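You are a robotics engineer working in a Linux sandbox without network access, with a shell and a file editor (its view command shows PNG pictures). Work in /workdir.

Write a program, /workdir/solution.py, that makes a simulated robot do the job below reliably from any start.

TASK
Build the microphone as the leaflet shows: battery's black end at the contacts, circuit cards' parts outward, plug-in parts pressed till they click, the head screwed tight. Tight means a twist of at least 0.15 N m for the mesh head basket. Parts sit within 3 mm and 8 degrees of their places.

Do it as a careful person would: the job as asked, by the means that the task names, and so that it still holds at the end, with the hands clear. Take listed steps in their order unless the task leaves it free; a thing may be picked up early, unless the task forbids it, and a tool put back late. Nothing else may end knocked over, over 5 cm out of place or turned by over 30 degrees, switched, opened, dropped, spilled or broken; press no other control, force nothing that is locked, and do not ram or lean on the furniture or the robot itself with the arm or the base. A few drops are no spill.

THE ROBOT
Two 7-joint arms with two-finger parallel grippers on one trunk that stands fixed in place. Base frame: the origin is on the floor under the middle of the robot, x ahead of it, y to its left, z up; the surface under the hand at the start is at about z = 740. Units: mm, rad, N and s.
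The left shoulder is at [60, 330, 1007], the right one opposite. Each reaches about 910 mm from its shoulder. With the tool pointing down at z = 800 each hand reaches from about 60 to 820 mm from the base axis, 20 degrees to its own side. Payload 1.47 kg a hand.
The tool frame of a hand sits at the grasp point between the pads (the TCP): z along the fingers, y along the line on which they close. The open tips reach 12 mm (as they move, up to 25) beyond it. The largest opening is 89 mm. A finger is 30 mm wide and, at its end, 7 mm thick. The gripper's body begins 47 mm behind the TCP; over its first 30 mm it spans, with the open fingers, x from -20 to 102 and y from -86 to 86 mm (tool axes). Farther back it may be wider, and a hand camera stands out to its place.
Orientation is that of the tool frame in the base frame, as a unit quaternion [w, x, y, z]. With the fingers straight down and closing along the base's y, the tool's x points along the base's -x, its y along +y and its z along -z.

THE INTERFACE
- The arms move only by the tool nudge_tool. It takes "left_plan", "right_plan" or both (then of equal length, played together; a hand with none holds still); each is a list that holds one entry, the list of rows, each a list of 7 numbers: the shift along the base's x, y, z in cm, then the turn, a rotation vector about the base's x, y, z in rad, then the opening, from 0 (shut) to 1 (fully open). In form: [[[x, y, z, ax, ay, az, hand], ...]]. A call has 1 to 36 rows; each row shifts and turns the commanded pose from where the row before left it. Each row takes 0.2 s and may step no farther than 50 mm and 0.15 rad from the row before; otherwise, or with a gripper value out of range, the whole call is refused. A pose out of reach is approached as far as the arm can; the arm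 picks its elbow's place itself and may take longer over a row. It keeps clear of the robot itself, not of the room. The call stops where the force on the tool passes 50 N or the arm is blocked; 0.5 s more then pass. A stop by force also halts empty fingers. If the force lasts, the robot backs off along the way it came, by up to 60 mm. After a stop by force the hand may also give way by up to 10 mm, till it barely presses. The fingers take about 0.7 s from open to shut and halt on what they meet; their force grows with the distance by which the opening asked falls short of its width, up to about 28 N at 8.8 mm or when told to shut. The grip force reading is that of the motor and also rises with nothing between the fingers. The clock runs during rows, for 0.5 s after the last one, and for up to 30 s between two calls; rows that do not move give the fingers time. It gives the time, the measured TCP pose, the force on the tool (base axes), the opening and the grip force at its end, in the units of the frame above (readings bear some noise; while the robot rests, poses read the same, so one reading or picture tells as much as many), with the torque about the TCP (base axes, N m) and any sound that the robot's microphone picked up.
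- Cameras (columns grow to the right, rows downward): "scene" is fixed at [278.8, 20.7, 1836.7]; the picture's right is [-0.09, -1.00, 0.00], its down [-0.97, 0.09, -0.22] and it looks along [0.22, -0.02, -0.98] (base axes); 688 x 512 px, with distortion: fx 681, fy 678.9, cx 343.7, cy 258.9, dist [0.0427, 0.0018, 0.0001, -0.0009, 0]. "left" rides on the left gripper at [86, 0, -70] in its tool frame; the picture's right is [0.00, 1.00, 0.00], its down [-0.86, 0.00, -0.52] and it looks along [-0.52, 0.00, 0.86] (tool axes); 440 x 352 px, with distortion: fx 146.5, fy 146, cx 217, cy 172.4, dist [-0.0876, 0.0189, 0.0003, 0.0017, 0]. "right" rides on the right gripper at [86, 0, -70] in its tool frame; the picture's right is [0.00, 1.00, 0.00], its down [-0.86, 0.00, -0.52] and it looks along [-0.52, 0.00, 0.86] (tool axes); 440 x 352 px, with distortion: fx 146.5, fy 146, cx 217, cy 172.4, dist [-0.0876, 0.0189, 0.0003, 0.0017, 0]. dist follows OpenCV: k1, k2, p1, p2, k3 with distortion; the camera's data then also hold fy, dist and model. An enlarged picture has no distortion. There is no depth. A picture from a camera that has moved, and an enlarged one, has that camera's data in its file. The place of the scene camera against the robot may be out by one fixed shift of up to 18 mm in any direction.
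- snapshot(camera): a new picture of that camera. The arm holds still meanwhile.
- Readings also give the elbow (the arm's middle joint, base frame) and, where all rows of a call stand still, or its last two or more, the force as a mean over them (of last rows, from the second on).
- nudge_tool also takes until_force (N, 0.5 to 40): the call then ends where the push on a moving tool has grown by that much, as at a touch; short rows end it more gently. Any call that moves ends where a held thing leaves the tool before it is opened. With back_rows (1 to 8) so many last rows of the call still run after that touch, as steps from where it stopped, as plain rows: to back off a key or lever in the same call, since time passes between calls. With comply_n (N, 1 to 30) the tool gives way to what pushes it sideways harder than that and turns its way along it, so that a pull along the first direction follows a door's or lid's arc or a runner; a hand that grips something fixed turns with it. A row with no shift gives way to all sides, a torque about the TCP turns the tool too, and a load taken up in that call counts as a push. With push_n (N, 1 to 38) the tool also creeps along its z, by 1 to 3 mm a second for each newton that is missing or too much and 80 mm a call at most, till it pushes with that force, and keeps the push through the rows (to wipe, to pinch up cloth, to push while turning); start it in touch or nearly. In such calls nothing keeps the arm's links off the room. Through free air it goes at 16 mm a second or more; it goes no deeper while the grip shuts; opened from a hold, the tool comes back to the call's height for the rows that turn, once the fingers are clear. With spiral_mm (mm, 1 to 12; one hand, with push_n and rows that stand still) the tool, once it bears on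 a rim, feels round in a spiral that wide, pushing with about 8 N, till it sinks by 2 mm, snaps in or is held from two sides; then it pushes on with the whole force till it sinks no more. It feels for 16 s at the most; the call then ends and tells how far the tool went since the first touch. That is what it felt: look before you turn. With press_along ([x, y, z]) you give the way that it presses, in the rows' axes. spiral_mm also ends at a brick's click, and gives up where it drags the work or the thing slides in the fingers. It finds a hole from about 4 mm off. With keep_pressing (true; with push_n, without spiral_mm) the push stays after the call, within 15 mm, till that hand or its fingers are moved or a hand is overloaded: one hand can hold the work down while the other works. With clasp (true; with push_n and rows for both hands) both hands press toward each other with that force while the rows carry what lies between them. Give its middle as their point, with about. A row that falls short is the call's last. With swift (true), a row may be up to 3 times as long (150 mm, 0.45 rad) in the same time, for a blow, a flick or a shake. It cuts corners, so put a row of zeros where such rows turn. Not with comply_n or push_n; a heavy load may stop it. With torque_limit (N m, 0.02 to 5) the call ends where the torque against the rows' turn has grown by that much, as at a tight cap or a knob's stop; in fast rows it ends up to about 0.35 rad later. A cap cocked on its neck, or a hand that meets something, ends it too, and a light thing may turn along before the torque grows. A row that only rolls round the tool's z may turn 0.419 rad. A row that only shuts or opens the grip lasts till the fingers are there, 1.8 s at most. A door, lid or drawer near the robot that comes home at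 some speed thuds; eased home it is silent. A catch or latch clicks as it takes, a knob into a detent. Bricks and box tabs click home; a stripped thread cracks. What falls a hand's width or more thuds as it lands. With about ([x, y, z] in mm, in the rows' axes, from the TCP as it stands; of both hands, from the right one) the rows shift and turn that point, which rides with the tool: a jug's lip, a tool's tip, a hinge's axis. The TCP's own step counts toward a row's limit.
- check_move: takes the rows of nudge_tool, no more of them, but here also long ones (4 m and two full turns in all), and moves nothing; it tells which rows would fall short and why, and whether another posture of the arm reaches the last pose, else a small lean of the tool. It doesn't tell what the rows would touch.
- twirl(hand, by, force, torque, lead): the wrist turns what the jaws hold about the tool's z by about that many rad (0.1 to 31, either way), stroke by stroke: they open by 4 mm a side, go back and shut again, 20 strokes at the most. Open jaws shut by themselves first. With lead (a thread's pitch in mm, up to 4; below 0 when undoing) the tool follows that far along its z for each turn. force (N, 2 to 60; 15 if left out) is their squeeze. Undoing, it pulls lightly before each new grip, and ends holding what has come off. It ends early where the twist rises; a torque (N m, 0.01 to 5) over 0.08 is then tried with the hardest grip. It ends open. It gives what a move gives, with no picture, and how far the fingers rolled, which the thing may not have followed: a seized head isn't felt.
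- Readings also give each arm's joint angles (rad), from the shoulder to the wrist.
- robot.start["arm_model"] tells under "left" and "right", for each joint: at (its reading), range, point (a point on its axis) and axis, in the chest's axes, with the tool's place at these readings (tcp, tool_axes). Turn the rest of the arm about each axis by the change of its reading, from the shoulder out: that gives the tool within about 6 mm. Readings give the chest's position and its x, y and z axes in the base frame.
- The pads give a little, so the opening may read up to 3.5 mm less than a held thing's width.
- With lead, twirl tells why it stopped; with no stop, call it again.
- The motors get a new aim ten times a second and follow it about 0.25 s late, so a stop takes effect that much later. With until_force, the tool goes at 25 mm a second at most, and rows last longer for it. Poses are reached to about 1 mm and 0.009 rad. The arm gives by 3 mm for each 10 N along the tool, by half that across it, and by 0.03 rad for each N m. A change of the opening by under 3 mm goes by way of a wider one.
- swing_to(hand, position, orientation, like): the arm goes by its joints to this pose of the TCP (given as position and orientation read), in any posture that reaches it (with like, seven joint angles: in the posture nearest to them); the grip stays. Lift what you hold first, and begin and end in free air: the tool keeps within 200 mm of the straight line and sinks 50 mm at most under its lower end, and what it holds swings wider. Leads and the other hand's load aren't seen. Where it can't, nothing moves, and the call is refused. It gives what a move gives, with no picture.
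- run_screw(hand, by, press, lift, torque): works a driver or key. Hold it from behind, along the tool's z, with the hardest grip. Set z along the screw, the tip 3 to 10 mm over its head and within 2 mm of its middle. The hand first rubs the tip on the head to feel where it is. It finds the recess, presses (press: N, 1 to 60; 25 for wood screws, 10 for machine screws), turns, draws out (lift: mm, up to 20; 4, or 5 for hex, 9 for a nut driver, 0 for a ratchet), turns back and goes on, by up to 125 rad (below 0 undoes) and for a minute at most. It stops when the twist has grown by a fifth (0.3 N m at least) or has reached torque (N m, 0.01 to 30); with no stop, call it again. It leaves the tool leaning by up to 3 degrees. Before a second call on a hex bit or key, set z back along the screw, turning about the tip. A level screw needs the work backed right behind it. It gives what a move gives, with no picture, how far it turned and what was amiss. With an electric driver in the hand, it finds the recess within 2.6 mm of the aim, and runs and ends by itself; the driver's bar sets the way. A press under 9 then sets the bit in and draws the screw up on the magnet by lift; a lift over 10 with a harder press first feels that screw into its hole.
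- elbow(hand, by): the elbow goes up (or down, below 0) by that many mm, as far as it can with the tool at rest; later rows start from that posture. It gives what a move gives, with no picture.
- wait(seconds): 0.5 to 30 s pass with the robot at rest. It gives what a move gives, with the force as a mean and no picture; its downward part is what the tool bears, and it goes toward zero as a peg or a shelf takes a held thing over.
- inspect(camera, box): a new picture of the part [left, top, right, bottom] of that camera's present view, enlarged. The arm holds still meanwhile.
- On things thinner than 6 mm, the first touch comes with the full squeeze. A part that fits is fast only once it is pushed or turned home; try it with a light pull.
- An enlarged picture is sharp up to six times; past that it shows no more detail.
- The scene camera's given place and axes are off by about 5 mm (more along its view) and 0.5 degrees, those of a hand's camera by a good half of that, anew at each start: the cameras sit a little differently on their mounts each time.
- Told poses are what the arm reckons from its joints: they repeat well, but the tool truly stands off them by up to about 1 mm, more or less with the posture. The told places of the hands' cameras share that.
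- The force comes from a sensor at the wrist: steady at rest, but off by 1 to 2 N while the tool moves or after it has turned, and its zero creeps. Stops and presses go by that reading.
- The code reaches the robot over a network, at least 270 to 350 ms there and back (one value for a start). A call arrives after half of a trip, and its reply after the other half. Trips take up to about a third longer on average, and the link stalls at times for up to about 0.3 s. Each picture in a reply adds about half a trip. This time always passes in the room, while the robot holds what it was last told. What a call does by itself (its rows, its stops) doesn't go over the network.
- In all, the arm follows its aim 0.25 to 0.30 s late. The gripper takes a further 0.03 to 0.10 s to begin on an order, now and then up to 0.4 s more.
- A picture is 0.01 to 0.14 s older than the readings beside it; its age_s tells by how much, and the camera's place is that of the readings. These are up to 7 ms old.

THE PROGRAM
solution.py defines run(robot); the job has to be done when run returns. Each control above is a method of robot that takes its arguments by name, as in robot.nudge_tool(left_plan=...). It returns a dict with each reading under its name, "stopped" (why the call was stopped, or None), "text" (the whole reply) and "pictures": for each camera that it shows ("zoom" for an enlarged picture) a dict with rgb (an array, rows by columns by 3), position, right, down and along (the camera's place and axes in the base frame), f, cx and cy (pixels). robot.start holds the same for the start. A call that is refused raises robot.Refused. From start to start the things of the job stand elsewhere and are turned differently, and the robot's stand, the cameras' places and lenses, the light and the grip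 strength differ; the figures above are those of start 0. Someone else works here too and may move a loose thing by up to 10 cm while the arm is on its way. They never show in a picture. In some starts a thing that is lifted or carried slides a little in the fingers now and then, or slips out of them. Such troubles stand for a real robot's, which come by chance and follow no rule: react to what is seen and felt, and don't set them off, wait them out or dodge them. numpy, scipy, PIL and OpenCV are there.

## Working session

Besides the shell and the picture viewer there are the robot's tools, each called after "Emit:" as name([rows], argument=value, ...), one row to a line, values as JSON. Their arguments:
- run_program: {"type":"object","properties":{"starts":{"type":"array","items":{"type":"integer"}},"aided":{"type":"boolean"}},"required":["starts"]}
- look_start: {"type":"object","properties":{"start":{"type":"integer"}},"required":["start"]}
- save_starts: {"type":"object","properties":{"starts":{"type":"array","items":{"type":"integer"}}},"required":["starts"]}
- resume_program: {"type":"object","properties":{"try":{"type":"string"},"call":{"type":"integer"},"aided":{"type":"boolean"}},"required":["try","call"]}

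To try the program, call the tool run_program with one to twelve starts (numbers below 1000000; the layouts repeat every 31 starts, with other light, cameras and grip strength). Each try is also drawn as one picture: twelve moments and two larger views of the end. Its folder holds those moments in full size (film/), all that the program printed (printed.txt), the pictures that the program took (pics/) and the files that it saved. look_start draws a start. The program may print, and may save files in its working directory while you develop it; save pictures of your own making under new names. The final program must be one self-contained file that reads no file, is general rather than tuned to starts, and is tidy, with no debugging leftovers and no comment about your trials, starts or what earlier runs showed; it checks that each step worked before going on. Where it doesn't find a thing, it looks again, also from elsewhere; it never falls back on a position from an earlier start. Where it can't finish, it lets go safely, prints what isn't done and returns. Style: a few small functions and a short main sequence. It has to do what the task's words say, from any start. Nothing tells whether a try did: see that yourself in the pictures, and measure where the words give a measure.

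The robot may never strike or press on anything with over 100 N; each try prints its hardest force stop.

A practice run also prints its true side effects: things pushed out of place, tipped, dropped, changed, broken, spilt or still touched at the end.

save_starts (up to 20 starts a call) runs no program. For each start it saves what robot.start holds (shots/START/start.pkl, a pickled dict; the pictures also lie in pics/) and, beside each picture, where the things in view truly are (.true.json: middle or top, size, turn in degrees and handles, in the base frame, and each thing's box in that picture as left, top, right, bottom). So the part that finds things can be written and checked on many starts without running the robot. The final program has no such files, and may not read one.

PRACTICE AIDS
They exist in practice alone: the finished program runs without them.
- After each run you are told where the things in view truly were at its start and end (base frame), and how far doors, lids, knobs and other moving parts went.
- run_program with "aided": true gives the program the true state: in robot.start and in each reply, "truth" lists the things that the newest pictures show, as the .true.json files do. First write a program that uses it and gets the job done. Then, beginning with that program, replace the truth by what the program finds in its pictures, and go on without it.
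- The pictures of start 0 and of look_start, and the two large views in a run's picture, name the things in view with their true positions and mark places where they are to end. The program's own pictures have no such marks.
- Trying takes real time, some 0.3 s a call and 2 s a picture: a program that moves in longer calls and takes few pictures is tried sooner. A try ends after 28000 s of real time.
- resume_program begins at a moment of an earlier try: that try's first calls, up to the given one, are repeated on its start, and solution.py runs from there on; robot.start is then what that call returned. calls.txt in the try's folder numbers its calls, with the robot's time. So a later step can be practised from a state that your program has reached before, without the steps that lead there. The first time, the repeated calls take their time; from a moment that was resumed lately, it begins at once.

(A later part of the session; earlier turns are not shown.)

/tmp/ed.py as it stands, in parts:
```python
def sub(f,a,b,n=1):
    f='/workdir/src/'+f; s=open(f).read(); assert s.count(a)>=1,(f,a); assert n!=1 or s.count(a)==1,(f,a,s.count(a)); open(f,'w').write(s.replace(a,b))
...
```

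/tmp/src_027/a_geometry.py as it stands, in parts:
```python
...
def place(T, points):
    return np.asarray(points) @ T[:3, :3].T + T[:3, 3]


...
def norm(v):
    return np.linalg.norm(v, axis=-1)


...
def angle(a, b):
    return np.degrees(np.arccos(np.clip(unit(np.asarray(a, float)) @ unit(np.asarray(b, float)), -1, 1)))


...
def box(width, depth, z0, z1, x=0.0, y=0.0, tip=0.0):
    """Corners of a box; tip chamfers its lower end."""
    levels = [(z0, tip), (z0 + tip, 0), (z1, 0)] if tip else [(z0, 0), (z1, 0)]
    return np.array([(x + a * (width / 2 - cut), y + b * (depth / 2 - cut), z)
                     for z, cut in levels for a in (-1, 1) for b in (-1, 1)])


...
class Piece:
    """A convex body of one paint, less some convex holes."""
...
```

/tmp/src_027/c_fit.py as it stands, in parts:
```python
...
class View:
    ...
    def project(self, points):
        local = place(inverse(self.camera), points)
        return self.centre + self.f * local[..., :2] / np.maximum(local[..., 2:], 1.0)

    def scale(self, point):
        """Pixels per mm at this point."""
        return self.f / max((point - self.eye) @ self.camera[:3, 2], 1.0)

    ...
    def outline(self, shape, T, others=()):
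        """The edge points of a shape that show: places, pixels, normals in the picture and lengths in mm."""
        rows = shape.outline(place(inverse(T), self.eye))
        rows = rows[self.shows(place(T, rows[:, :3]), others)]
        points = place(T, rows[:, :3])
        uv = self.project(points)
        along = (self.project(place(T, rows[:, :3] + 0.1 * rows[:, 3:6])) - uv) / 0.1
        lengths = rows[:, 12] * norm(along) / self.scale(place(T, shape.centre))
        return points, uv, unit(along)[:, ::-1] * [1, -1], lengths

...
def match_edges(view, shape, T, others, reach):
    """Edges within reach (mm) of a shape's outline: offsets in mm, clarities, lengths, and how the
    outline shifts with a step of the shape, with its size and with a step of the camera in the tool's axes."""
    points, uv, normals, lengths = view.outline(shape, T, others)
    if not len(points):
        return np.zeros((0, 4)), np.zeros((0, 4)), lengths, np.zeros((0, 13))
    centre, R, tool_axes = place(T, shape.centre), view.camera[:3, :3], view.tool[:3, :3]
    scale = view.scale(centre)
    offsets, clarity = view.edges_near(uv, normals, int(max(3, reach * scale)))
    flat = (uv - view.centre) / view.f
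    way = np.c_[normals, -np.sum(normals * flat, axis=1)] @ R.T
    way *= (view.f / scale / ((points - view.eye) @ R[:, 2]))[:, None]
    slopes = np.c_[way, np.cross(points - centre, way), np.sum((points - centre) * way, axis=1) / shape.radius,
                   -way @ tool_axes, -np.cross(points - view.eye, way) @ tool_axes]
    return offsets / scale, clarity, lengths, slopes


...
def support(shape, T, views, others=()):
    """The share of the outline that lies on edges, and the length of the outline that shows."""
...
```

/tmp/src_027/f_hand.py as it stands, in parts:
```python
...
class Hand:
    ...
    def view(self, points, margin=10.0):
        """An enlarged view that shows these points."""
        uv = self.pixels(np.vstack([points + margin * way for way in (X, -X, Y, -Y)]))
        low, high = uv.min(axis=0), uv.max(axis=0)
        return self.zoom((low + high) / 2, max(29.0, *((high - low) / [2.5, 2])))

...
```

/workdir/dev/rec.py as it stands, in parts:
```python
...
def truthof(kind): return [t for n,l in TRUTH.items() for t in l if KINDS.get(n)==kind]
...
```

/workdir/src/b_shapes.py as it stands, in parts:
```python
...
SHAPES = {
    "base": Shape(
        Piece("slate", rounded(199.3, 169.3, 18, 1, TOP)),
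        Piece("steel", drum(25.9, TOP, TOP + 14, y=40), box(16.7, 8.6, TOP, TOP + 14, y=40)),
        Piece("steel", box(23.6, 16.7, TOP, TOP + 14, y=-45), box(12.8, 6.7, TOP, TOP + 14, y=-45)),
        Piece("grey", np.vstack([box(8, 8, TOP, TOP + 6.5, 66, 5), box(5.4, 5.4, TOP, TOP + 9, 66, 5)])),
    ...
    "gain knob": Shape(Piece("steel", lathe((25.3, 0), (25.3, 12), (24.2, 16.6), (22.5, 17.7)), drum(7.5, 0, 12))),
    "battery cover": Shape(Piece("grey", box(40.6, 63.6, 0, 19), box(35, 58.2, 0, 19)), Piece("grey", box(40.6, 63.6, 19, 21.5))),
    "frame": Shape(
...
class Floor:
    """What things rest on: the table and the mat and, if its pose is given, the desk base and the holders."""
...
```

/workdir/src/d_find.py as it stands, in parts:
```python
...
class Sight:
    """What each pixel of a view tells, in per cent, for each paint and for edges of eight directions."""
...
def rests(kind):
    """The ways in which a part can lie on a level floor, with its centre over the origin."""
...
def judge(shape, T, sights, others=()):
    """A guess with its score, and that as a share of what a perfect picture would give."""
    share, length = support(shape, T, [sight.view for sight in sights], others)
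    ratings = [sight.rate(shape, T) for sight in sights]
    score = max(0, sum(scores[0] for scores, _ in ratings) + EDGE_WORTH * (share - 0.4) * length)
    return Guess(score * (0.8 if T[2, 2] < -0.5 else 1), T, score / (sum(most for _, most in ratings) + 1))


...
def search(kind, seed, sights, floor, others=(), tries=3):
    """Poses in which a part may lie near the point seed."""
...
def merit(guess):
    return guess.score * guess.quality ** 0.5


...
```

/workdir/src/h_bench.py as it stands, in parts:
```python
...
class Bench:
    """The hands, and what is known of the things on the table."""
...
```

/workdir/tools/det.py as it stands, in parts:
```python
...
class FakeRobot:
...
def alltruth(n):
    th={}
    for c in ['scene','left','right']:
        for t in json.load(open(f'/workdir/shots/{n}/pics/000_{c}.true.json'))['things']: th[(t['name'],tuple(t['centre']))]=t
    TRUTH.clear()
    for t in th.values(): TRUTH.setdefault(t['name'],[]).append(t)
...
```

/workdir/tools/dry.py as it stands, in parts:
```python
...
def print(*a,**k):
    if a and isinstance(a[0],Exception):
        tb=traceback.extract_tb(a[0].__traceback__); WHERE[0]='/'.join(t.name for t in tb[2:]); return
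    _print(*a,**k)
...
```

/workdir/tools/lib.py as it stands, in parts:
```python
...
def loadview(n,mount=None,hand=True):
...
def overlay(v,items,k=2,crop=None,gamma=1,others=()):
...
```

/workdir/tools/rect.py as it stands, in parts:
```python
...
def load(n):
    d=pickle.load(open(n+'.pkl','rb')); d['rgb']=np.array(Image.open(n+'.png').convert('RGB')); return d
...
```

```bash
cd /workdir && sed -n 300,600p src/i_job.py; cat dev/rec.py
```

```text
def tap_in(bench, hand, step):
    """Taps the held part gently on the rim, a little aside each time, till it dips in."""
    move_to_height(bench, hand, step, step.entry + 3.5, 4, until_force=3)
    start, rim, pitch = hand.aim, -np.inf, 0.3 if step.kind == "card" else 0.45
    start_height = height_above(bench, hand.load, step)
    for count in range(1, 26):
        free = move_to_height(bench, hand, step, step.entry - 6, 0.7, until_force=2.5)
        height = height_above(bench, hand.load, step)
        rim = max(rim, height)
        log('tap', count, 'height %.1f' % (height - step.entry), difference(bench.base.pose @ step.seat, hand.load.pose)[:2], hand.force) #DEV
        if free or height < max(rim - 3, step.entry - 3.5):
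            return
        aside = pitch * np.sqrt(count) * turn(Z, 137.5 * count)[:3, 0]
        if not hand.line(shifted(start, aside + (rim + 1.5 - start_height) * Z), 2, until_force=4):
            return


def feel_home(bench, hand, step, drop):
    """Lowers the held part to drop above its seat and presses it if need be; tells whether it got there."""
    part, hand.heard = hand.load, ""

    def left():
        return height_above(bench, part, step) - drop

    if step.entry > drop:
        tap_in(bench, hand, step)
    if not hand.clicked:
        move_to_height(bench, hand, step, drop - 1, 4, until_force=4)
    log('touch: left %.1f of %.1f' % (left(), step.entry - drop), hand.force) #DEV
    if not hand.clicked and left() > 3:
        dumpview(hand.view(part.corners), 'touch_%d' % CALLS[0], kind=part.kind, T=part.pose) #DEV
        if step.kind == "basket":
            return False
        hand.push(14 if step.clicks else 10, spiral_mm=3)
    elif not drop:
        hand.push(7)
    for force in (14, 22, 30) if step.clicks else ():
        if not hand.clicked and left() < step.entry - 2:
            hand.push(force)
    if norm(hand.force) > 10:
        hand.push(4)
    log('pushed: left %.1f' % left(), hand.heard, hand.force, difference(bench.base.pose @ step.seat, part.pose) * [1, 1, 1, 57, 57, 57]) #DEV
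    return hand.clicked if step.clicks else left() < 3


def insert(bench, hand, step, stand):
    """Carries the held part to its place and sets it in; tells whether it went home."""
    part, base, clear = hand.load, bench.base, clear_height(bench, step)
    off = inverse(base.pose @ step.seat) @ stand.pose @ hand.grasp
    like = nearest_likeness(part.kind, np.eye(4), off)
    hand.grasp, drop = hand.grasp @ inverse(like), round(off[2, 3] - like[2, 3])
    part.pose = hand.pose @ hand.grasp

    def above(height):
        return base.pose @ shifted(step.seat, height * Z) @ inverse(hand.grasp)

    mouth = place(base.pose @ step.seat, lathe((min(part.shape.size[0], 50) + 10, step.entry)))
    wide, close = hand.two_views(bench.space(), stand._replace(pose=above(clear + 14)),
                                 place(base.pose, SHAPES["base"].corners), mouth)
    check_hold(hand)
    bench.refit_base(wide, close)
    if not np.isfinite(room_costs(bench.space(), above(drop)[None], hand.width, stand.opening, 1.5)[0]):
        raise Setback("the %s has shifted in the fingers" % part.kind)
    hand.line(above(clear + 11))
    hand.arrive(above(clear + 3), hand.grasp[:3, 3], -base.pose[:3, 2])
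    if not feel_home(bench, hand, step, drop):
        hand.line(shifted(hand.aim, 3 * Z), 0.5, until_force=6)
        if not hand.stopped or height_above(bench, part, step) > drop + 4:
            move_to_height(bench, hand, step, clear + 14, 6, until_force=12)
            return False
    let_go(hand, stand.opening)
    return True


def seen_at_seat(bench, hand, part, step, views):
    """The pose in which a part shows at or above its seat; None if it does not."""
    base, others = bench.base, bench.others(part)
    wide = [hand.view(place(base.pose, SHAPES["base"].corners))]
    base.pose = fit(base.shape, base.pose, wide + list(views), trust((2, 2, 0.3), (0.1, 0.1, 1)), bench.others(base, part), 2.0)
    others, seat = bench.others(part), base.pose @ step.seat
    starts = [pose(height * Z) for height in range(0, step.drops[-1] + 7, 6)]
    fits = [fit(part.shape, seat @ T, views, trust((0.5, 0.5, 3), 2), others, 4.0) for T in starts]
    for yaw in range(0, 360, 90):
        tilt = np.r_[turn(Z, yaw)[:3, 1] * 3 + 0.17 * part.shape.size[:2].max() / 2 * Z, 0.17 * turn(Z, yaw)[:3, 0]]
        fits.append(fit(part.shape, seat @ nudged(np.eye(4), tilt, part.shape.centre), views, trust(3, 5), others, 4.0))
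    shares = [support(part.shape, T, views, others)[0] - 0.05 * (k > 0) - 0.05 * (k >= len(starts)) for k, T in enumerate(fits)]
    T = fits[np.argmax(shares)]
    log('SEAT', part.kind, np.round(shares, 2), difference(seat, T, part.shape.centre) * [1, 1, 1, 57, 57, 57], truthrel(part.kind, step.seat)) #DEV
    dumpview(views[-1], 'seat_%d' % CALLS[0], kind=part.kind, T=T) #DEV
    return T if max(shares) > 0.36 else None


def check_seat(bench, hand, part, step, highest):
    """Makes sure that a part sits upright and no higher than this above its seat, from a second place if in doubt."""
    views = [hand.view(place(bench.base.pose @ step.seat, part.shape.corners))]
    for last in (False, True):
        part.pose = seen_at_seat(bench, hand, part, step, views)
        if part.pose is not None and height_above(bench, part, step) < highest and angle(part.pose[:3, 2], Z) < 6:
            return
        if not last:
            part.pose = bench.base.pose @ step.seat
            hand, views = look_at(bench, part, part.centre)
    raise Setback("the %s does not sit in its place" % part.kind)


def regrip(bench, hand, step, held):
    """Passes a card to the other hand, or lays the part down, so that it can be gripped anew."""
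    part, met, plan = hand.load, None, None
    if hand.misses < 7 and part.kind == "card":
        giving = Plan(0, hand, held.poses[0], held.width, None)
        _, met = best_pass(bench.space(), [giving], takings(bench, hand.other, part, step))
    elif hand.misses < 7:
        plan = first_plan([hand], [held], relay_sites(bench, part, step))
    if met:
        log('===== hand over', ['%.1f slope %.0f' % (p.width, angle(p.stand.pose[:3, 2], -Z)) for p in met]) #DEV
        with remembering(hand.other, met[1].stand):
            hand_over(bench, *met)
    elif plan:
        log('===== relay', part.kind, '%.1f' % plan.cost, 'slope %.0f' % angle(plan.stand.pose[:3, 2], -Z)) #DEV
        with remembering(hand, plan.stand):
            set_down(bench, hand, plan.stand)
    else:
        log('===== put away', part.kind) #DEV
        put_away(bench, hand)


def deliver(bench, hand, step):
    """Sets the held part in and gives it, unless this grip won't do."""
    part, held = bench.use(hand).load, Grips(inverse(hand.grasp)[None], np.zeros(1), hand.width)
    site = seat_site(bench, part, step)
    site.slack, hand.misses = 1.0, hand.misses + 1
    plan = best_plan([hand], [held], site) if hand.misses < 4 else None
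    if not plan:
        return regrip(bench, hand, step, held)
    with remembering(hand, plan.stand):
        if not insert(bench, hand, step, plan.stand):
            raise Setback("the %s does not go in" % part.kind)
        if step.clicks and not hand.clicked:
            raise Setback("the %s has not clicked" % part.kind)
    if not step.clicks:
        check_seat(bench, hand, part, step, 9 if step.kind == "basket" else 3)
    log('SEATED', part.kind, truthrel(part.kind, step.seat) if hand.view(part.corners) else 0) #DEV
    return part


# ---------------------------------------------------------------- screwing the head on

TWIST = 0.28  # N m with which the basket is screwed tight


def screw_grip(lean):
    """The tool's pose in the basket's frame."""
    return pose(42 * Z) @ turn(Y, lean) @ DOWN


def screw_plan(bench, basket):
    """The hand, its lean and its stand at the start of the easiest stroke of 120 degrees round the basket."""
    space, options = bench.space(basket), []
    for hand, lean in itertools.product(bench.hands, (0, -12, 12, -25, 25, -40, 40)):
        tools = np.array([basket.pose @ turn(Z, -yaw) @ screw_grip(lean) for yaw in range(0, 360, 8)])
        costs, joints = reach_costs(hand, space, tools, 10, 50)
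        costs += room_costs(space, tools, 51, 66) + 9 * (np.abs(joints - np.roll(joints, 1, axis=0)).max(axis=1) > 1)
        worst = np.max([np.roll(costs, -k) for k in range(16)], axis=0)
        options.append((worst.min(), hand, lean, Stand(tools[worst.argmin()], joints[worst.argmin()], 66)))
    cost, *plan = min(options, key=lambda option: option[0])
    log('screw plan', cost, plan[0].name, plan[1]) #DEV
    if not np.isfinite(cost):
        raise Setback("no hand reaches the basket")
    return plan


def tighten(hand, stroke, twist):
    """Turns bit by bit with the hardest grip; tells whether the twist got high enough."""
    hand.grip(0)
    for degrees in np.arange(1.3, 36, 1.3):
        hand.glide([stroke(degrees)])
        log('   tighten %.1f %.3f' % (degrees, twist()), hand.force) #DEV
        if twist() > TWIST:
            return True
    return False


def screw_tight(bench, basket):
    """Screws the basket down stroke by stroke; gives True once it is tight."""
    hand, lean, stand = screw_plan(bench, basket)
    with remembering(bench.use(hand), stand):
        views, = hand.two_views(bench.space(), stand._replace(pose=backed(stand.pose, 65)), basket.corners)
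        seen = fit(basket.shape, basket.pose, views, trust(2, 0.2), bench.others(basket), 4.0)
        log('basket seen', difference(basket.pose, seen), support(basket.shape, seen, views, bench.others(basket))) #DEV
        start, basket.pose = shifted(stand.pose, difference(basket.pose, seen, 42 * Z)[:3]), seen
        hand.arrive(start, np.zeros(3), start[:3, 2])
        start, axis, idle = hand.aim, basket.pose[:3, 2], hand.torque

        def stroke(degrees):
            return nudged(start, np.r_[-degrees / 120 * axis, -np.radians(degrees) * axis])

        def twist():
            return (hand.torque - idle) @ axis

        tight = firm = False
        for count in range(30):
            idle = hand.torque
            if firm:
                tight, firm = tighten(hand, stroke, twist), False
            else:
                hand.grip(45)
                firm = not hand.glide([stroke(degrees) for degrees in range(8, 121, 8)], torque_limit=0.13) or twist() > 0.12
            log('stroke', count, 'twist %.3f' % twist(), hand.force, hand.opening, hand.stopped[:70]) #DEV
            gripped = hand.opening > 46
            hand.grip(stand.opening)
            if tight or not gripped or not hand.line(start):
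                break
        hand.line(backed(hand.aim, 65), 12)
        if not tight:
            raise Setback("the basket is not tight yet")
    return hand


# ---------------------------------------------------------------- the job

def persist(bench, action, *arguments):
    """Repeats an action, whatever goes wrong in between, till it gives a result."""
    for _ in range(24):
        try:
            result = action(bench, *arguments)
            if result:
                return result
        except bench.setbacks as setback:
            print(setback)
            log('SETBACK', setback) #DEV
    raise Setback("giving up")


def prepare(bench):
    """Gets to know the bench and the cameras."""
    if bench.base.pose is None:
        bench.uncalibrated = sorted(bench.first_look(), key=lambda pair: norm(pair[0].arm.shoulder - bench.base.centre))
    while bench.uncalibrated:
        bench.calibrate(*bench.uncalibrated[-1])
        bench.uncalibrated.pop()
    bench.survey()
    return bench.surveys > 1 or all(part.pose is not None for part in bench.loose)


def advance(bench, step):
    """Does the next thing toward a step of the leaflet; gives the part once it sits in its place."""
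    loaded = [hand for hand in bench.hands if hand.load]
    if bench.stale:
        return bench.survey()
    return deliver(bench, loaded[0], step) if loaded else fetch(bench, step)


def build(bench, step):
    part = persist(bench, advance, step)
    if step.kind == "basket":
        check_seat(bench, persist(bench, screw_tight, part), part, step, 3)
    bench.build_in(part, step.seat)


def withdraw(bench):
    """Lays down what is still held and takes the hands out of the way."""
    for hand in bench.hands:
        if hand.load:
            put_away(bench, hand)
        bench.park(hand)
    return True


def run(robot):
    bench, steps = Bench(robot), list(STEPS)
    with contextlib.suppress(Setback):
        persist(bench, prepare)
        while steps:
            build(bench, steps[0])
            steps.pop(0)
    with contextlib.suppress(Setback):
        if bench.base.pose is not None:
            persist(bench, withdraw)
    print("Not done: " + ", ".join(step.kind for step in steps) if steps else "The microphone is built.")
# ---- development only
import pickle, time, os, traceback
from PIL import Image
np.set_printoptions(precision=2,suppress=True,linewidth=200)
np.set_printoptions(legacy='1.25')
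import resource; TRACE=open('trace.txt','w'); TILES=[]; LOG=open('log.txt','w'); T0=time.time(); CALLS=[0]; TRUTH={}; SIMT=[0]
def log(*a): print(f'[{CALLS[0]} {SIMT[0]:.0f}s {time.time()-T0:.0f}r]',*a,file=LOG,flush=True)
def shortpose(T):
    z=T[:3,2]; return f"({T[0,3]:.1f},{T[1,3]:.1f},{T[2,3]:.1f}) yaw {heading(T[:3,0]):.1f} z({z[0]:.3f},{z[1]:.3f},{z[2]:.2f})"
class Rec:
    def __init__(s,r): s.r=r; s.start=r.start; s.Refused=r.Refused; s.take(r.start)
    def take(s,r):
        SIMT[0]=r.get('t',SIMT[0])
        seen={}
        for t in r.get('truth') or []: seen.setdefault(t['name'],[]).append(t)
        TRUTH.update(seen)
    def __getattr__(s,n):
        f=getattr(s.r,n)
        def g(**k):
            r=f(**k); CALLS[0]+=1; s.take(r)
            if n in('nudge_tool',):
                h='left' if 'left_plan' in k else 'right'; rows=np.array(k[h+'_plan'][0])
                print(CALLS[0],h[0],len(rows),rows[:,:3].sum(0)*10,{a:b for a,b in k.items() if 'plan' not in a and a!='press_along'},'->',np.array(r[h+'_position']),'F',np.array(r[h+'_wrist_force']),'T',np.array(r[h+'_wrist_torque']),r[h+'_opening'],r.get('heard') or '',(r.get('stopped') or '')[:200],file=TRACE,flush=True)
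            extra={a:b for a,b in r.items() if not a.startswith(('left_','right_','chest','left j','right j')) and a not in('text','t','pictures','truth','taken') and b and n not in('inspect',) and not a.startswith('stopped in')}; extra={a:(b[:90] if a=='stopped' else b) for a,b in extra.items()}
            if extra: log('   ',n,{a:b for a,b in k.items() if 'plan' not in a and a not in('like','position','orientation')},extra)
            return r
        return g
def dumpview(v,name,**more):
    cv2.imwrite(name+'.jpg',v.rgb[...,::-1],[1,96,cv2.IMWRITE_JPEG_SAMPLING_FACTOR,cv2.IMWRITE_JPEG_SAMPLING_FACTOR_444])
    pickle.dump(dict(camera=v.camera,f=v.f,centre=v.centre,tool=v.tool,opening=v.opening,truth=dict(TRUTH),**more),open(name+'.pkl','wb'))
KINDS={'microphone desk base':'base','rubber damping ring':'rubber ring','preamp circuit card':'card','microphone body tube':'tube','brass trim ring':'brass ring','nine volt battery':'battery','microphone frame':'frame','capsule deck':'deck','capsule saddle':'saddle','microphone capsule':'capsule','mesh head basket':'basket','battery cover':'battery cover','gain knob':'gain knob','mute button cap':'mute cap','pop filter':'pop filter'}
def truepose(t):
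    s=SHAPES[KINDS[t['name']]]; c=s.centre.copy()
    T=pose(t['centre'])@turn(Z,t['yaw'])
    if t['tilt']>45: T=T@turn(X,90)
    return T@pose(-c)
def trueworld(truth):
    th=[Thing(KINDS[t['name']],truepose(t)) for t in truth if t['name'] in KINDS]
    p=[t for t in th if t.kind=='pop filter'][0]; b=[t for t in th if t.kind=='brass ring'][0]; c=[t for t in th if t.kind=='card']
    far=max(c,key=lambda t:t.pose[1,3]); yaw=heading(p.pose[:3,3]-far.pose[:3,3])-heading(np.array([655,-35,0]))
    M=turn(Z,yaw); M[:3,3]=b.pose[:3,3]-place(M,[185,5,0]); M[2,3]=749
    th+=[Thing('holders',M),Thing('leaflet',M@pose((50,200,-9)))]
    return th,M
BUILT=[]
def truthof(kind): return [t for n,l in TRUTH.items() for t in l if KINDS.get(n)==kind]
def offtruth(p):
    ts=truthof(p.kind)
    if p.pose is None: return ' NONE'
    if not ts: return ''
    t=min(ts,key=lambda t:norm(p.centre-t['centre'])); e=norm(p.centre-t['centre']); dt=angle(p.pose[:3,2],Z)
    if p.kind in REVERSIBLE: dt=min(dt,180-dt)
    return f" (BAD e{e:.0f} t{dt-t['tilt']:.0f})" if e>4 or abs(dt-t['tilt'])>7 else ''
def truthrel(kind,seat):
    b=truthof('base')
    if not b or not truthof(kind): return ''
    B=truepose(b[0]); S=B@seat; c=place(S,SHAPES[kind].centre); t=min(truthof(kind),key=lambda t:norm(c-t['centre']))
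    return f"TRUE off {t['centre']-c} yaw {(t['yaw']-heading(S[:3,0])+45)%90-45:.0f} tilt {t['tilt']} foot {t['foot_top_z'][0]-B[2,3]:.0f}"
def save_state(bench,k):
    """all of the bench as plain data"""
    th=lambda t:(t.kind,t.pose,t.quality)
    d=dict(step=k,base=bench.base.pose,holders=bench.holders.pose,leaflet=bench.leaflet.pose,loose=[th(t) for t in bench.loose],built=BUILT,surveys=bench.surveys,
           parked=[h.name for h in bench.parked],hands=[dict(mount=h.mount,white=h.white,aim=h.aim,asked=h.asked) for h in bench.hands],start=START[0],calls=CALLS[0],held={bench.loose.index(p):T for p,T in bench.in_holders.items()})
    pickle.dump(d,open(f'state_{k}.pkl','wb')); log('STATE',k,'at call',CALLS[0])
START=[None]
def load_state(robot,path):
    d=pickle.load(open(path,'rb')); now=robot.start; START[0]=robot.start=d['start']; CALLS[0]=d['calls']
    b=Bench(robot); b.base.pose,b.holders.pose,b.leaflet.pose,b.surveys=d['base'],d['holders'],d['leaflet'],d['surveys']
    b.loose=[Thing(k,T) for k,T,q in d['loose']]; b.parked=set()
    b.in_holders={b.loose[k]:T for k,T in d['held'].items()}
    for kind,seat in d['built']: t=Thing(kind); b.loose.append(t); b.build_in(t,seat)
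    now=robot.wait(seconds=0.5)
    for h,e in zip(b.hands,d['hands']): h.__dict__.update(e); h.note(now)
    b.stale=False
    return b,d['step']
```

```bash
cd /workdir && export OMP_NUM_THREADS=1 OPENBLAS_NUM_THREADS=1 && cat /tmp/ed.py && cat tools/reexam.py 2>/dev/null || cat reexam.py; ls; ls tools 2>/dev/null
```

```text
def sub(f,a,b,n=1):
    f='/workdir/src/'+f; s=open(f).read(); assert s.count(a)>=1,(f,a); assert n!=1 or s.count(a)==1,(f,a,s.count(a)); open(f,'w').write(s.replace(a,b))
def between(f,a,b,new):
    f='/workdir/src/'+f; s=open(f).read(); i=s.index(a); j=s.index(b,i) if b else len(s); open(f,'w').write(s[:i]+new+s[j:])
__name__='x'
import sys; args=sys.argv[1:]; sys.argv=['x']
exec(open('/workdir/tools/det.py').read())
# reexam.py RUN/exam_N... : examine again from the dumped views
b=Bench(FakeRobot(0)); L=log; ims=[]
for a in args:
    vs=[loadview(f'runs/{a}_{k}') for k in (0,1) if os.path.exists(f'runs/{a}_{k}.pkl')]; d=vs[0].d; t0=time.time()
    b.base.pose=d['base']; b.holders.pose=d['mat']; b.in_holders={}; b.hands[0].white=d['white']
    b.leaflet.pose=[T for k,T in d['things'] if k=='leaflet'][0]
    part=Thing(d['kind'],d['T0']); b.loose=[Thing(k,T) for k,T in d['things'] if k in PARTS and k!='base']+[part]
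    TRUTH.clear(); TRUTH.update(d['truth']); out=[]; log=lambda *x:out.append(x)
    try: b.examine(b.hands[0],part,vs)
    except Setback as e: print(a,e,*out[0][1:5]); continue
    ch=difference(d['T'],nearest_likeness(part.kind,part.pose,d['T']),part.shape.centre)
    print(a,*out[0][1:5],'vs live %.1f mm %.0f deg'%(norm(ch[:3]),57*norm(ch[3:])),offtruth(part),'mat',difference(d['mat'],b.mat)[:2].round(1),'%.0fs'%(time.time()-t0),flush=True)
    ims.append(cv2.resize(overlay(vs[-1],[(part.shape,part.pose),(SHAPES['mat'],b.mat)],2,None,.65),(640,512),interpolation=cv2.INTER_AREA))
ims=ims[:6]
while len(ims)%3: ims.append(ims[0]*0)
cv2.imwrite('view/a.png',np.vstack([np.hstack(ims[i:i+3]) for i in range(0,len(ims),3)])[...,::-1])
__pycache__
build.sh
dev
log.txt
pics
runs
shots
solution.py
src
start0
tools
view
worlds
crops.py
det.py
detall.sh
detset.py
dry.py
lay.py
lib.py
mkworld.py
mkworld2.py
mont.py
parts.py
planall.py
rect.py
reexam.py
show.py
showlog.sh
st.py
surv.py
touch.py
```

```bash
cd /workdir && export OMP_NUM_THREADS=1 OPENBLAS_NUM_THREADS=1 && cat > /tmp/e1.py <<'E'
exec(open('/tmp/ed.py').read())
sub('c_fit.py','''        return self.f / max((point - self.eye) @ self.camera[:3, 2], 1.0)''','''        return self.f / np.maximum((point - self.eye) @ self.camera[:3, 2], 30.0)''')
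sub('c_fit.py','''norm(along) / self.scale(place(T, shape.centre))''','''norm(along) / self.scale(points)''')
sub('c_fit.py','''    scale = view.scale(centre)
''','''    scale = np.median(view.scale(points))
''')
sub('b_shapes.py','''Piece("grey", box(40.6, 63.6, 19, 21.5))),''','''
                           Piece("grey", box(40.4, 63.4, 19, 21.3))),''')
E
python3 /tmp/e1.py; sed -i 's/box(35, 58.2, 0, 19)), $/box(35, 58.2, 0, 19)),/' src/b_shapes.py; grep -n -A1 '"battery cover": Shape' src/b_shapes.py; ./build.sh dev/exp2.py; cat tools/det.py | head -60; cat tools/detset.py; ls runs/027_start10/exam_*_0.pkl
```

```text
36:    "battery cover": Shape(Piece("grey", box(40.6, 63.6, 0, 19), box(35, 58.2, 0, 19)),
37-                           Piece("grey", box(40.4, 63.4, 19, 21.3))),
exec(open('/workdir/tools/surv.py').read())
os.chdir('/tmp'); exec(open('/workdir/dev/rec.py').read()); os.chdir('/workdir')
def log(*a): print(*a,flush=True)
def dumpview(*a,**k): pass
class FakeRobot:
    Refused=RuntimeError
    def __init__(s,n): s.start=pickle.load(open(f'/workdir/shots/{n}/start.pkl','rb'))
def alltruth(n):
    th={}
    for c in ['scene','left','right']:
        for t in json.load(open(f'/workdir/shots/{n}/pics/000_{c}.true.json'))['things']: th[(t['name'],tuple(t['centre']))]=t
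    TRUTH.clear()
    for t in th.values(): TRUTH.setdefault(t['name'],[]).append(t)
def detect(run,show=None,which=1):
    t0=time.time(); n=int(run.split('start')[1])%31; b=Bench(FakeRobot(n%20)); alltruth(n) if n<20 else TRUTH.clear()
    name=lambda h:(sorted(glob.glob(f'{run}/over_{h}_*.pkl'),key=lambda f:int(f.split('_')[-1][:-4])) or [f'{run}/{h}.pkl']*2)[which][:-4]
    hv=[(h,loadview(name(h.name))) for h in b.hands]
    for h,v in hv: h.white=mat_tint(v)
    S=[Sight(v,h.white,np.array([600,0,749])) for h,v in hv]
    b.set_mat(find_mat(S)); b.leaflet.pose=find_leaflet(S,b.mat)
    L=log; globals()['log']=lambda *a:L(n,*a,'%.0fs'%(time.time()-t0)) if a[0]=='survey' else 0
    b.find_base(hv); b.read_overviews(hv); globals()['log']=L
    if show:
        items=b.others()+[(SHAPES['mat'],b.mat)]
        ims=[overlay(v,items,1,gamma=.7) for h,v in hv]; cv2.imwrite(show,cv2.resize(np.hstack(ims)[...,::-1],None,fx=.7,fy=.7,interpolation=cv2.INTER_AREA))
    return b,hv
if __name__=='__main__':
    for a in sys.argv[1:]: detect('runs/'+a,f'view/d{a}.png')
__name__='x'
import sys; args=sys.argv[1:]; sys.argv=['x']
exec(open('/workdir/tools/det.py').read())
# detset.py RUN[:which]... : detection from stored overviews, only the faults are printed
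POWER=float(os.environ.get('POWER',POWER)) if 'POWER' in globals() else 0
def offtruth(p):
    ts=truthof(p.kind)
    if p.pose is None: return ' NONE'
    if not ts: return ''
    t=min(ts,key=lambda t:norm(p.centre-t['centre'])); e=norm(p.centre-t['centre']); dt=angle(p.pose[:3,2],Z)
    if p.kind in REVERSIBLE: dt=min(dt,180-dt)
    return f" (BAD e{e:.0f} t{dt-t['tilt']:.0f})" if e>11 or abs(dt-t['tilt'])>20 else ''
for a in args:
    run,*w=a.split(':'); t0=time.time(); log=lambda *a:0
    b,hv=detect('runs/'+run,f'view/d{run}.png',int(w[0]) if w else 1)
    parts=[p for p in b.loose if p not in b.in_holders]; L=inverse(b.mat)@b.leaflet.pose
    print(a,'leaflet',L[:2,3].round(),'minq %.2f'%min(p.quality for p in parts),*[f'{p.kind} {p.quality:.2f}{offtruth(p)}' for p in parts if offtruth(p)],'%.0fs'%(time.time()-t0),flush=True)
runs/027_start10/exam_125_0.pkl
runs/027_start10/exam_155_0.pkl
runs/027_start10/exam_160_0.pkl
runs/027_start10/exam_171_0.pkl
runs/027_start10/exam_182_0.pkl
runs/027_start10/exam_193_0.pkl
runs/027_start10/exam_204_0.pkl
runs/027_start10/exam_223_0.pkl
runs/027_start10/exam_227_0.pkl
runs/027_start10/exam_231_0.pkl
runs/027_start10/exam_235_0.pkl
runs/027_start10/exam_239_0.pkl
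runs/027_start10/exam_243_0.pkl
runs/027_start10/exam_247_0.pkl
runs/027_start10/exam_251_0.pkl
runs/027_start10/exam_255_0.pkl
runs/027_start10/exam_259_0.pkl
runs/027_start10/exam_263_0.pkl
runs/027_start10/exam_267_0.pkl
runs/027_start10/exam_271_0.pkl
runs/027_start10/exam_275_0.pkl
runs/027_start10/exam_279_0.pkl
runs/027_start10/exam_283_0.pkl
runs/027_start10/exam_287_0.pkl
runs/027_start10/exam_93_0.pkl
```

```bash
cd /workdir && export OMP_NUM_THREADS=1 OPENBLAS_NUM_THREADS=1 && (python3 tools/reexam.py 027_start10/exam_160 027_start10/exam_223 027_start10/exam_227 027_start10/exam_93 027_start10/exam_125 027_start10/exam_171 > /tmp/o1.txt 2>&1 &) ; cd /workdir; python3 tools/detset.py 027_start4 027_start10 027_start5 025_start3 025_start9 025_start12 025_start14 2>&1 | tail; cat /tmp/o1.txt
```

```text
027_start4 leaflet [ 65. 209.] minq 0.33 65s
027_start10 leaflet [  1. 274.] minq 0.09 battery 0.59 (BAD e6 t75) 60s
027_start5 leaflet [ -4. 269.] minq 0.33 57s
025_start3 leaflet [-57. 245.] minq 0.38 61s
025_start9 leaflet [  4. 248.] minq 0.26 59s
025_start12 leaflet [-62. 258.] minq 0.41 battery 0.62 (BAD e6 t102) 58s
025_start14 leaflet [ 17. 242.] minq 0.51 battery 0.71 (BAD e3 t75) 59s
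027_start10/exam_160 mute cap ['1137/0.61', '1137/0.61'] 9 sup 0.76 vs live 0.0 mm 0 deg  mat [2.4 0.1] 1s
027_start10/exam_223 mute cap ['1544/0.80', '1544/0.80'] 9 sup 0.80 vs live 0.1 mm 179 deg  mat [1.3 0. ] 1s
027_start10/exam_227 mute cap ['1190/0.61', '1350/0.62'] 9 sup 0.60 vs live 0.1 mm 0 deg  mat [0.2 0. ] 1s
027_start10/exam_93 battery ['3024/0.64', '3024/0.64'] 6 sup 0.72 vs live 0.2 mm 1 deg  mat [ 0.3 -0.1] 2s
027_start10/exam_125 rubber ring ['4703/0.76', '4703/0.76'] 4 sup 0.79 vs live 0.0 mm 0 deg  mat [0.6 0. ] 1s
027_start10/exam_171 mute cap ['1135/0.61', '1135/0.61'] 7 sup 0.77 vs live 0.0 mm 0 deg  mat [2.3 0.1] 1s
```

```bash
cd /workdir && export OMP_NUM_THREADS=1 OPENBLAS_NUM_THREADS=1 && grep -h "survey " runs/027_start10/log.txt runs/025_start12/log.txt runs/025_start14/log.txt | grep -v "survey base" | cut -c1-200 | head; python3 - <<'E'
import json
for n in (10,12,14):
    for c in ['scene']:
        for t in json.load(open(f'/workdir/shots/{n}/pics/000_{c}.true.json'))['things']:
            if 'volt' in t['name']: print(n,t)
E
cat tools/surv.py | head -40
```

```text
[87 100s 281r] survey battery 0.51 rubber ring 0.79 mute cap 0.77 gain knob 0.82 battery cover 0.86 frame 0.44 tube 0.46 deck 0.68 saddle 0.77 capsule 0.37 basket 0.09
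[87 90s 230r] survey battery 0.60 rubber ring 0.76 mute cap 0.89 gain knob 0.69 battery cover 0.87 frame 0.64 tube 0.56 deck 0.74 saddle 0.76 capsule 0.52 basket 0.42 (BAD e7 t1)
[87 91s 209r] survey battery 0.60 rubber ring 0.80 mute cap 0.92 gain knob 0.80 (BAD e4 t8) battery cover 0.73 frame 0.64 tube 0.73 (BAD e6 t-0) deck 0.77 saddle 0.72 capsule 0.51 basket 0.52
[413 652s 752r] survey card 0.51 tube 0.63 (BAD e6 t-0) deck 0.55 (BAD e2 t180) saddle 0.79 capsule 0.55 basket 0.55
[448 734s 848r] survey card 0.63 tube 0.51 (BAD e6 t-1) deck 0.51 saddle 0.67 capsule 0.61 basket 0.53
[491 805s 946r] survey card 0.31 (BAD e22 t-5) tube 0.72 (BAD e7 t-0) deck 0.47 saddle 0.74 capsule 0.49 basket 0.59
[534 874s 1023r] survey card 0.63 tube 0.72 (BAD e7 t-0) deck 0.53 saddle 0.72 capsule 0.51 basket 0.54
[577 946s 1115r] survey card 0.52 tube 0.64 (BAD e6 t-0) deck 0.56 (BAD e2 t180) saddle 0.79 capsule 0.58 basket 0.58
[612 1026s 1223r] survey card 0.36 (BAD e23 t-2) tube 0.54 (BAD e7 t-1) deck 0.50 saddle 0.69 capsule 0.54 basket 0.52
[672 1126s 1329r] survey card 0.41 (BAD e18 t-16) tube 0.71 (BAD e7 t-0) deck 0.52 saddle 0.75 capsule 0.51 basket 0.58
10 {'name': 'nine volt battery', 'centre': [593.0, 162.0, 758.0], 'size': [26.0, 49.0, 17.0], 'yaw': 135.0, 'tilt': 0, 'foot_top_z': [749.0, 766.0], 'box': [300, 259, 317, 285]}
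12 {'name': 'nine volt battery', 'centre': [385.0, 251.0, 749.0], 'size': [26.0, 49.0, 17.0], 'yaw': -177.0, 'tilt': 0, 'foot_top_z': [740.0, 757.0], 'box': [161, 354, 193, 372]}
14 {'name': 'nine volt battery', 'centre': [465.0, 330.0, 758.0], 'size': [26.0, 49.0, 17.0], 'yaw': 130.0, 'tilt': 0, 'foot_top_z': [749.0, 766.0], 'box': [207, 310, 236, 339]}
exec(open('/workdir/tools/lib.py').read())
import json
KINDS={'microphone desk base':'base','rubber damping ring':'rubber ring','preamp circuit card':'card','microphone body tube':'tube','brass trim ring':'brass ring','nine volt battery':'battery','microphone frame':'frame','capsule deck':'deck','capsule saddle':'saddle','microphone capsule':'capsule','mesh head basket':'basket','battery cover':'battery cover','gain knob':'gain knob','mute button cap':'mute cap','pop filter':'pop filter'}
RUNS=[f'runs/012_start{s}' for s in [64, 65, 67, 68, 69, 71, 72, 73, 74, 75, 76, 79]]
def truth(run):
    s=int(run.split('start')[1])%31
    return json.load(open(f'/workdir/shots/{s}/pics/000_scene.true.json'))['things']
def truepose(t):
    s=SHAPES[KINDS[t['name']]]
    T=pose(t['centre'])@turn(Z,t['yaw'])
    if t['tilt']>45: T=T@turn(X,90)
    return T@pose(-s.centre)
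class Q(dict):
    __getattr__=dict.__getitem__
def truemat(tt):
    g=lambda n:[np.array(t['centre']) for t in tt if KINDS[t['name']]==n]
    far=max(g('card'),key=lambda c:c[1]); yaw=heading(g('pop filter')[0]-far)-heading(np.array([655,-36,0]))
    M=turn(Z,yaw); M[:3,3]=g('brass ring')[0]-place(M,[185,5,0]); M[2,3]=749
    return M
```

```bash
cd /workdir && export OMP_NUM_THREADS=1 OPENBLAS_NUM_THREADS=1 && cat > /tmp/bat.py <<'E'
__name__='x'
import sys; sys.argv=['x']
exec(open('/workdir/tools/det.py').read())
print([round(angle(T[:3,2],Z)) for T in rests('battery')[::36]])
ims=[]
for run in ('027_start10','025_start12','025_start14'):
    n=int(run.split('start')[1]); run='runs/'+run
    b=Bench(FakeRobot(n)); alltruth(n)
    st=pickle.load(open(run+'/state_0.pkl','rb'))
    name=lambda h:sorted(glob.glob(f'{run}/over_{h}_*.pkl'),key=lambda f:int(f.split('_')[-1][:-4]))[1][:-4]
    v=loadview(name('left')); S=Sight(v,st['hands'][0]['white'],st['holders'][:3,3],st['base']); fl=Floor(st['holders'],st['base'])
    t=truthof('battery')[0]; sh=SHAPES['battery']
    poses=search('battery',np.array(t['centre']),[S],fl)
    for T in poses:
        g=judge(sh,T,[S]); print(n,'tilt %.0f'%angle(T[:3,2],Z),'score %.0f q %.2f merit %.0f'%(g.score,g.quality,merit(g)),'sup %.2f %.0f'%support(sh,T,[v]),place(T,sh.centre)-t['centre'])
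    for T in poses[:2]:
        im=overlay(v,[(sh,T)],4,None,.7); u,w=(v.project(np.array(t['centre']))*4).astype(int); ims.append(im[w-220:w+220,u-220:u+220])
cv2.imwrite('view/a.png',np.vstack([np.hstack(ims[0::2]),np.hstack(ims[1::2])])[...,::-1])
E
python3 /tmp/bat.py; grep -n -A4 '"battery": Shape' /tmp/src_027/b_shapes.py
```

```text
[0, 90, 90, 90, 90]
10 tilt 0 score 766 q 0.33 merit 436 sup 0.46 212 [ 3.03 -1.65 -0.37]
10 tilt 75 score 1244 q 0.59 merit 957 sup 0.70 195 [0.92 0.34 5.91]
10 tilt 105 score 1280 q 0.61 merit 998 sup 0.72 196 [1.12 0.27 5.13]
12 tilt 0 score 1275 q 0.53 merit 932 sup 0.49 215 [-2.62 -2.28 -0.4 ]
12 tilt 79 score 1415 q 0.61 merit 1101 sup 0.58 237 [-1.47 -2.72  5.86]
12 tilt 102 score 1440 q 0.62 merit 1133 sup 0.58 239 [-1.35 -2.74  5.8 ]
14 tilt 0 score 1407 q 0.60 merit 1088 sup 0.58 212 [-1.38 -0.03 -0.32]
14 tilt 105 score 1472 q 0.70 merit 1229 sup 0.73 196 [-1.76  0.81  2.35]
14 tilt 75 score 1507 q 0.71 merit 1268 sup 0.75 196 [-1.76  0.74  2.72]
22:    "battery": Shape(
23-        Piece("yellow", box(26.1, 33.6, 0, 16.4, y=-7.5)),
24-        Piece("black", box(26.1, 10.4, 0, 16.4, y=14.5)),
25-        Piece("steel", wheel(7.8, 19.7, 24.2, 8.3, -6.4)),
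26-        Piece("steel", wheel(6.2, 19.7, 24.2, 8.3, 6.4))),
```

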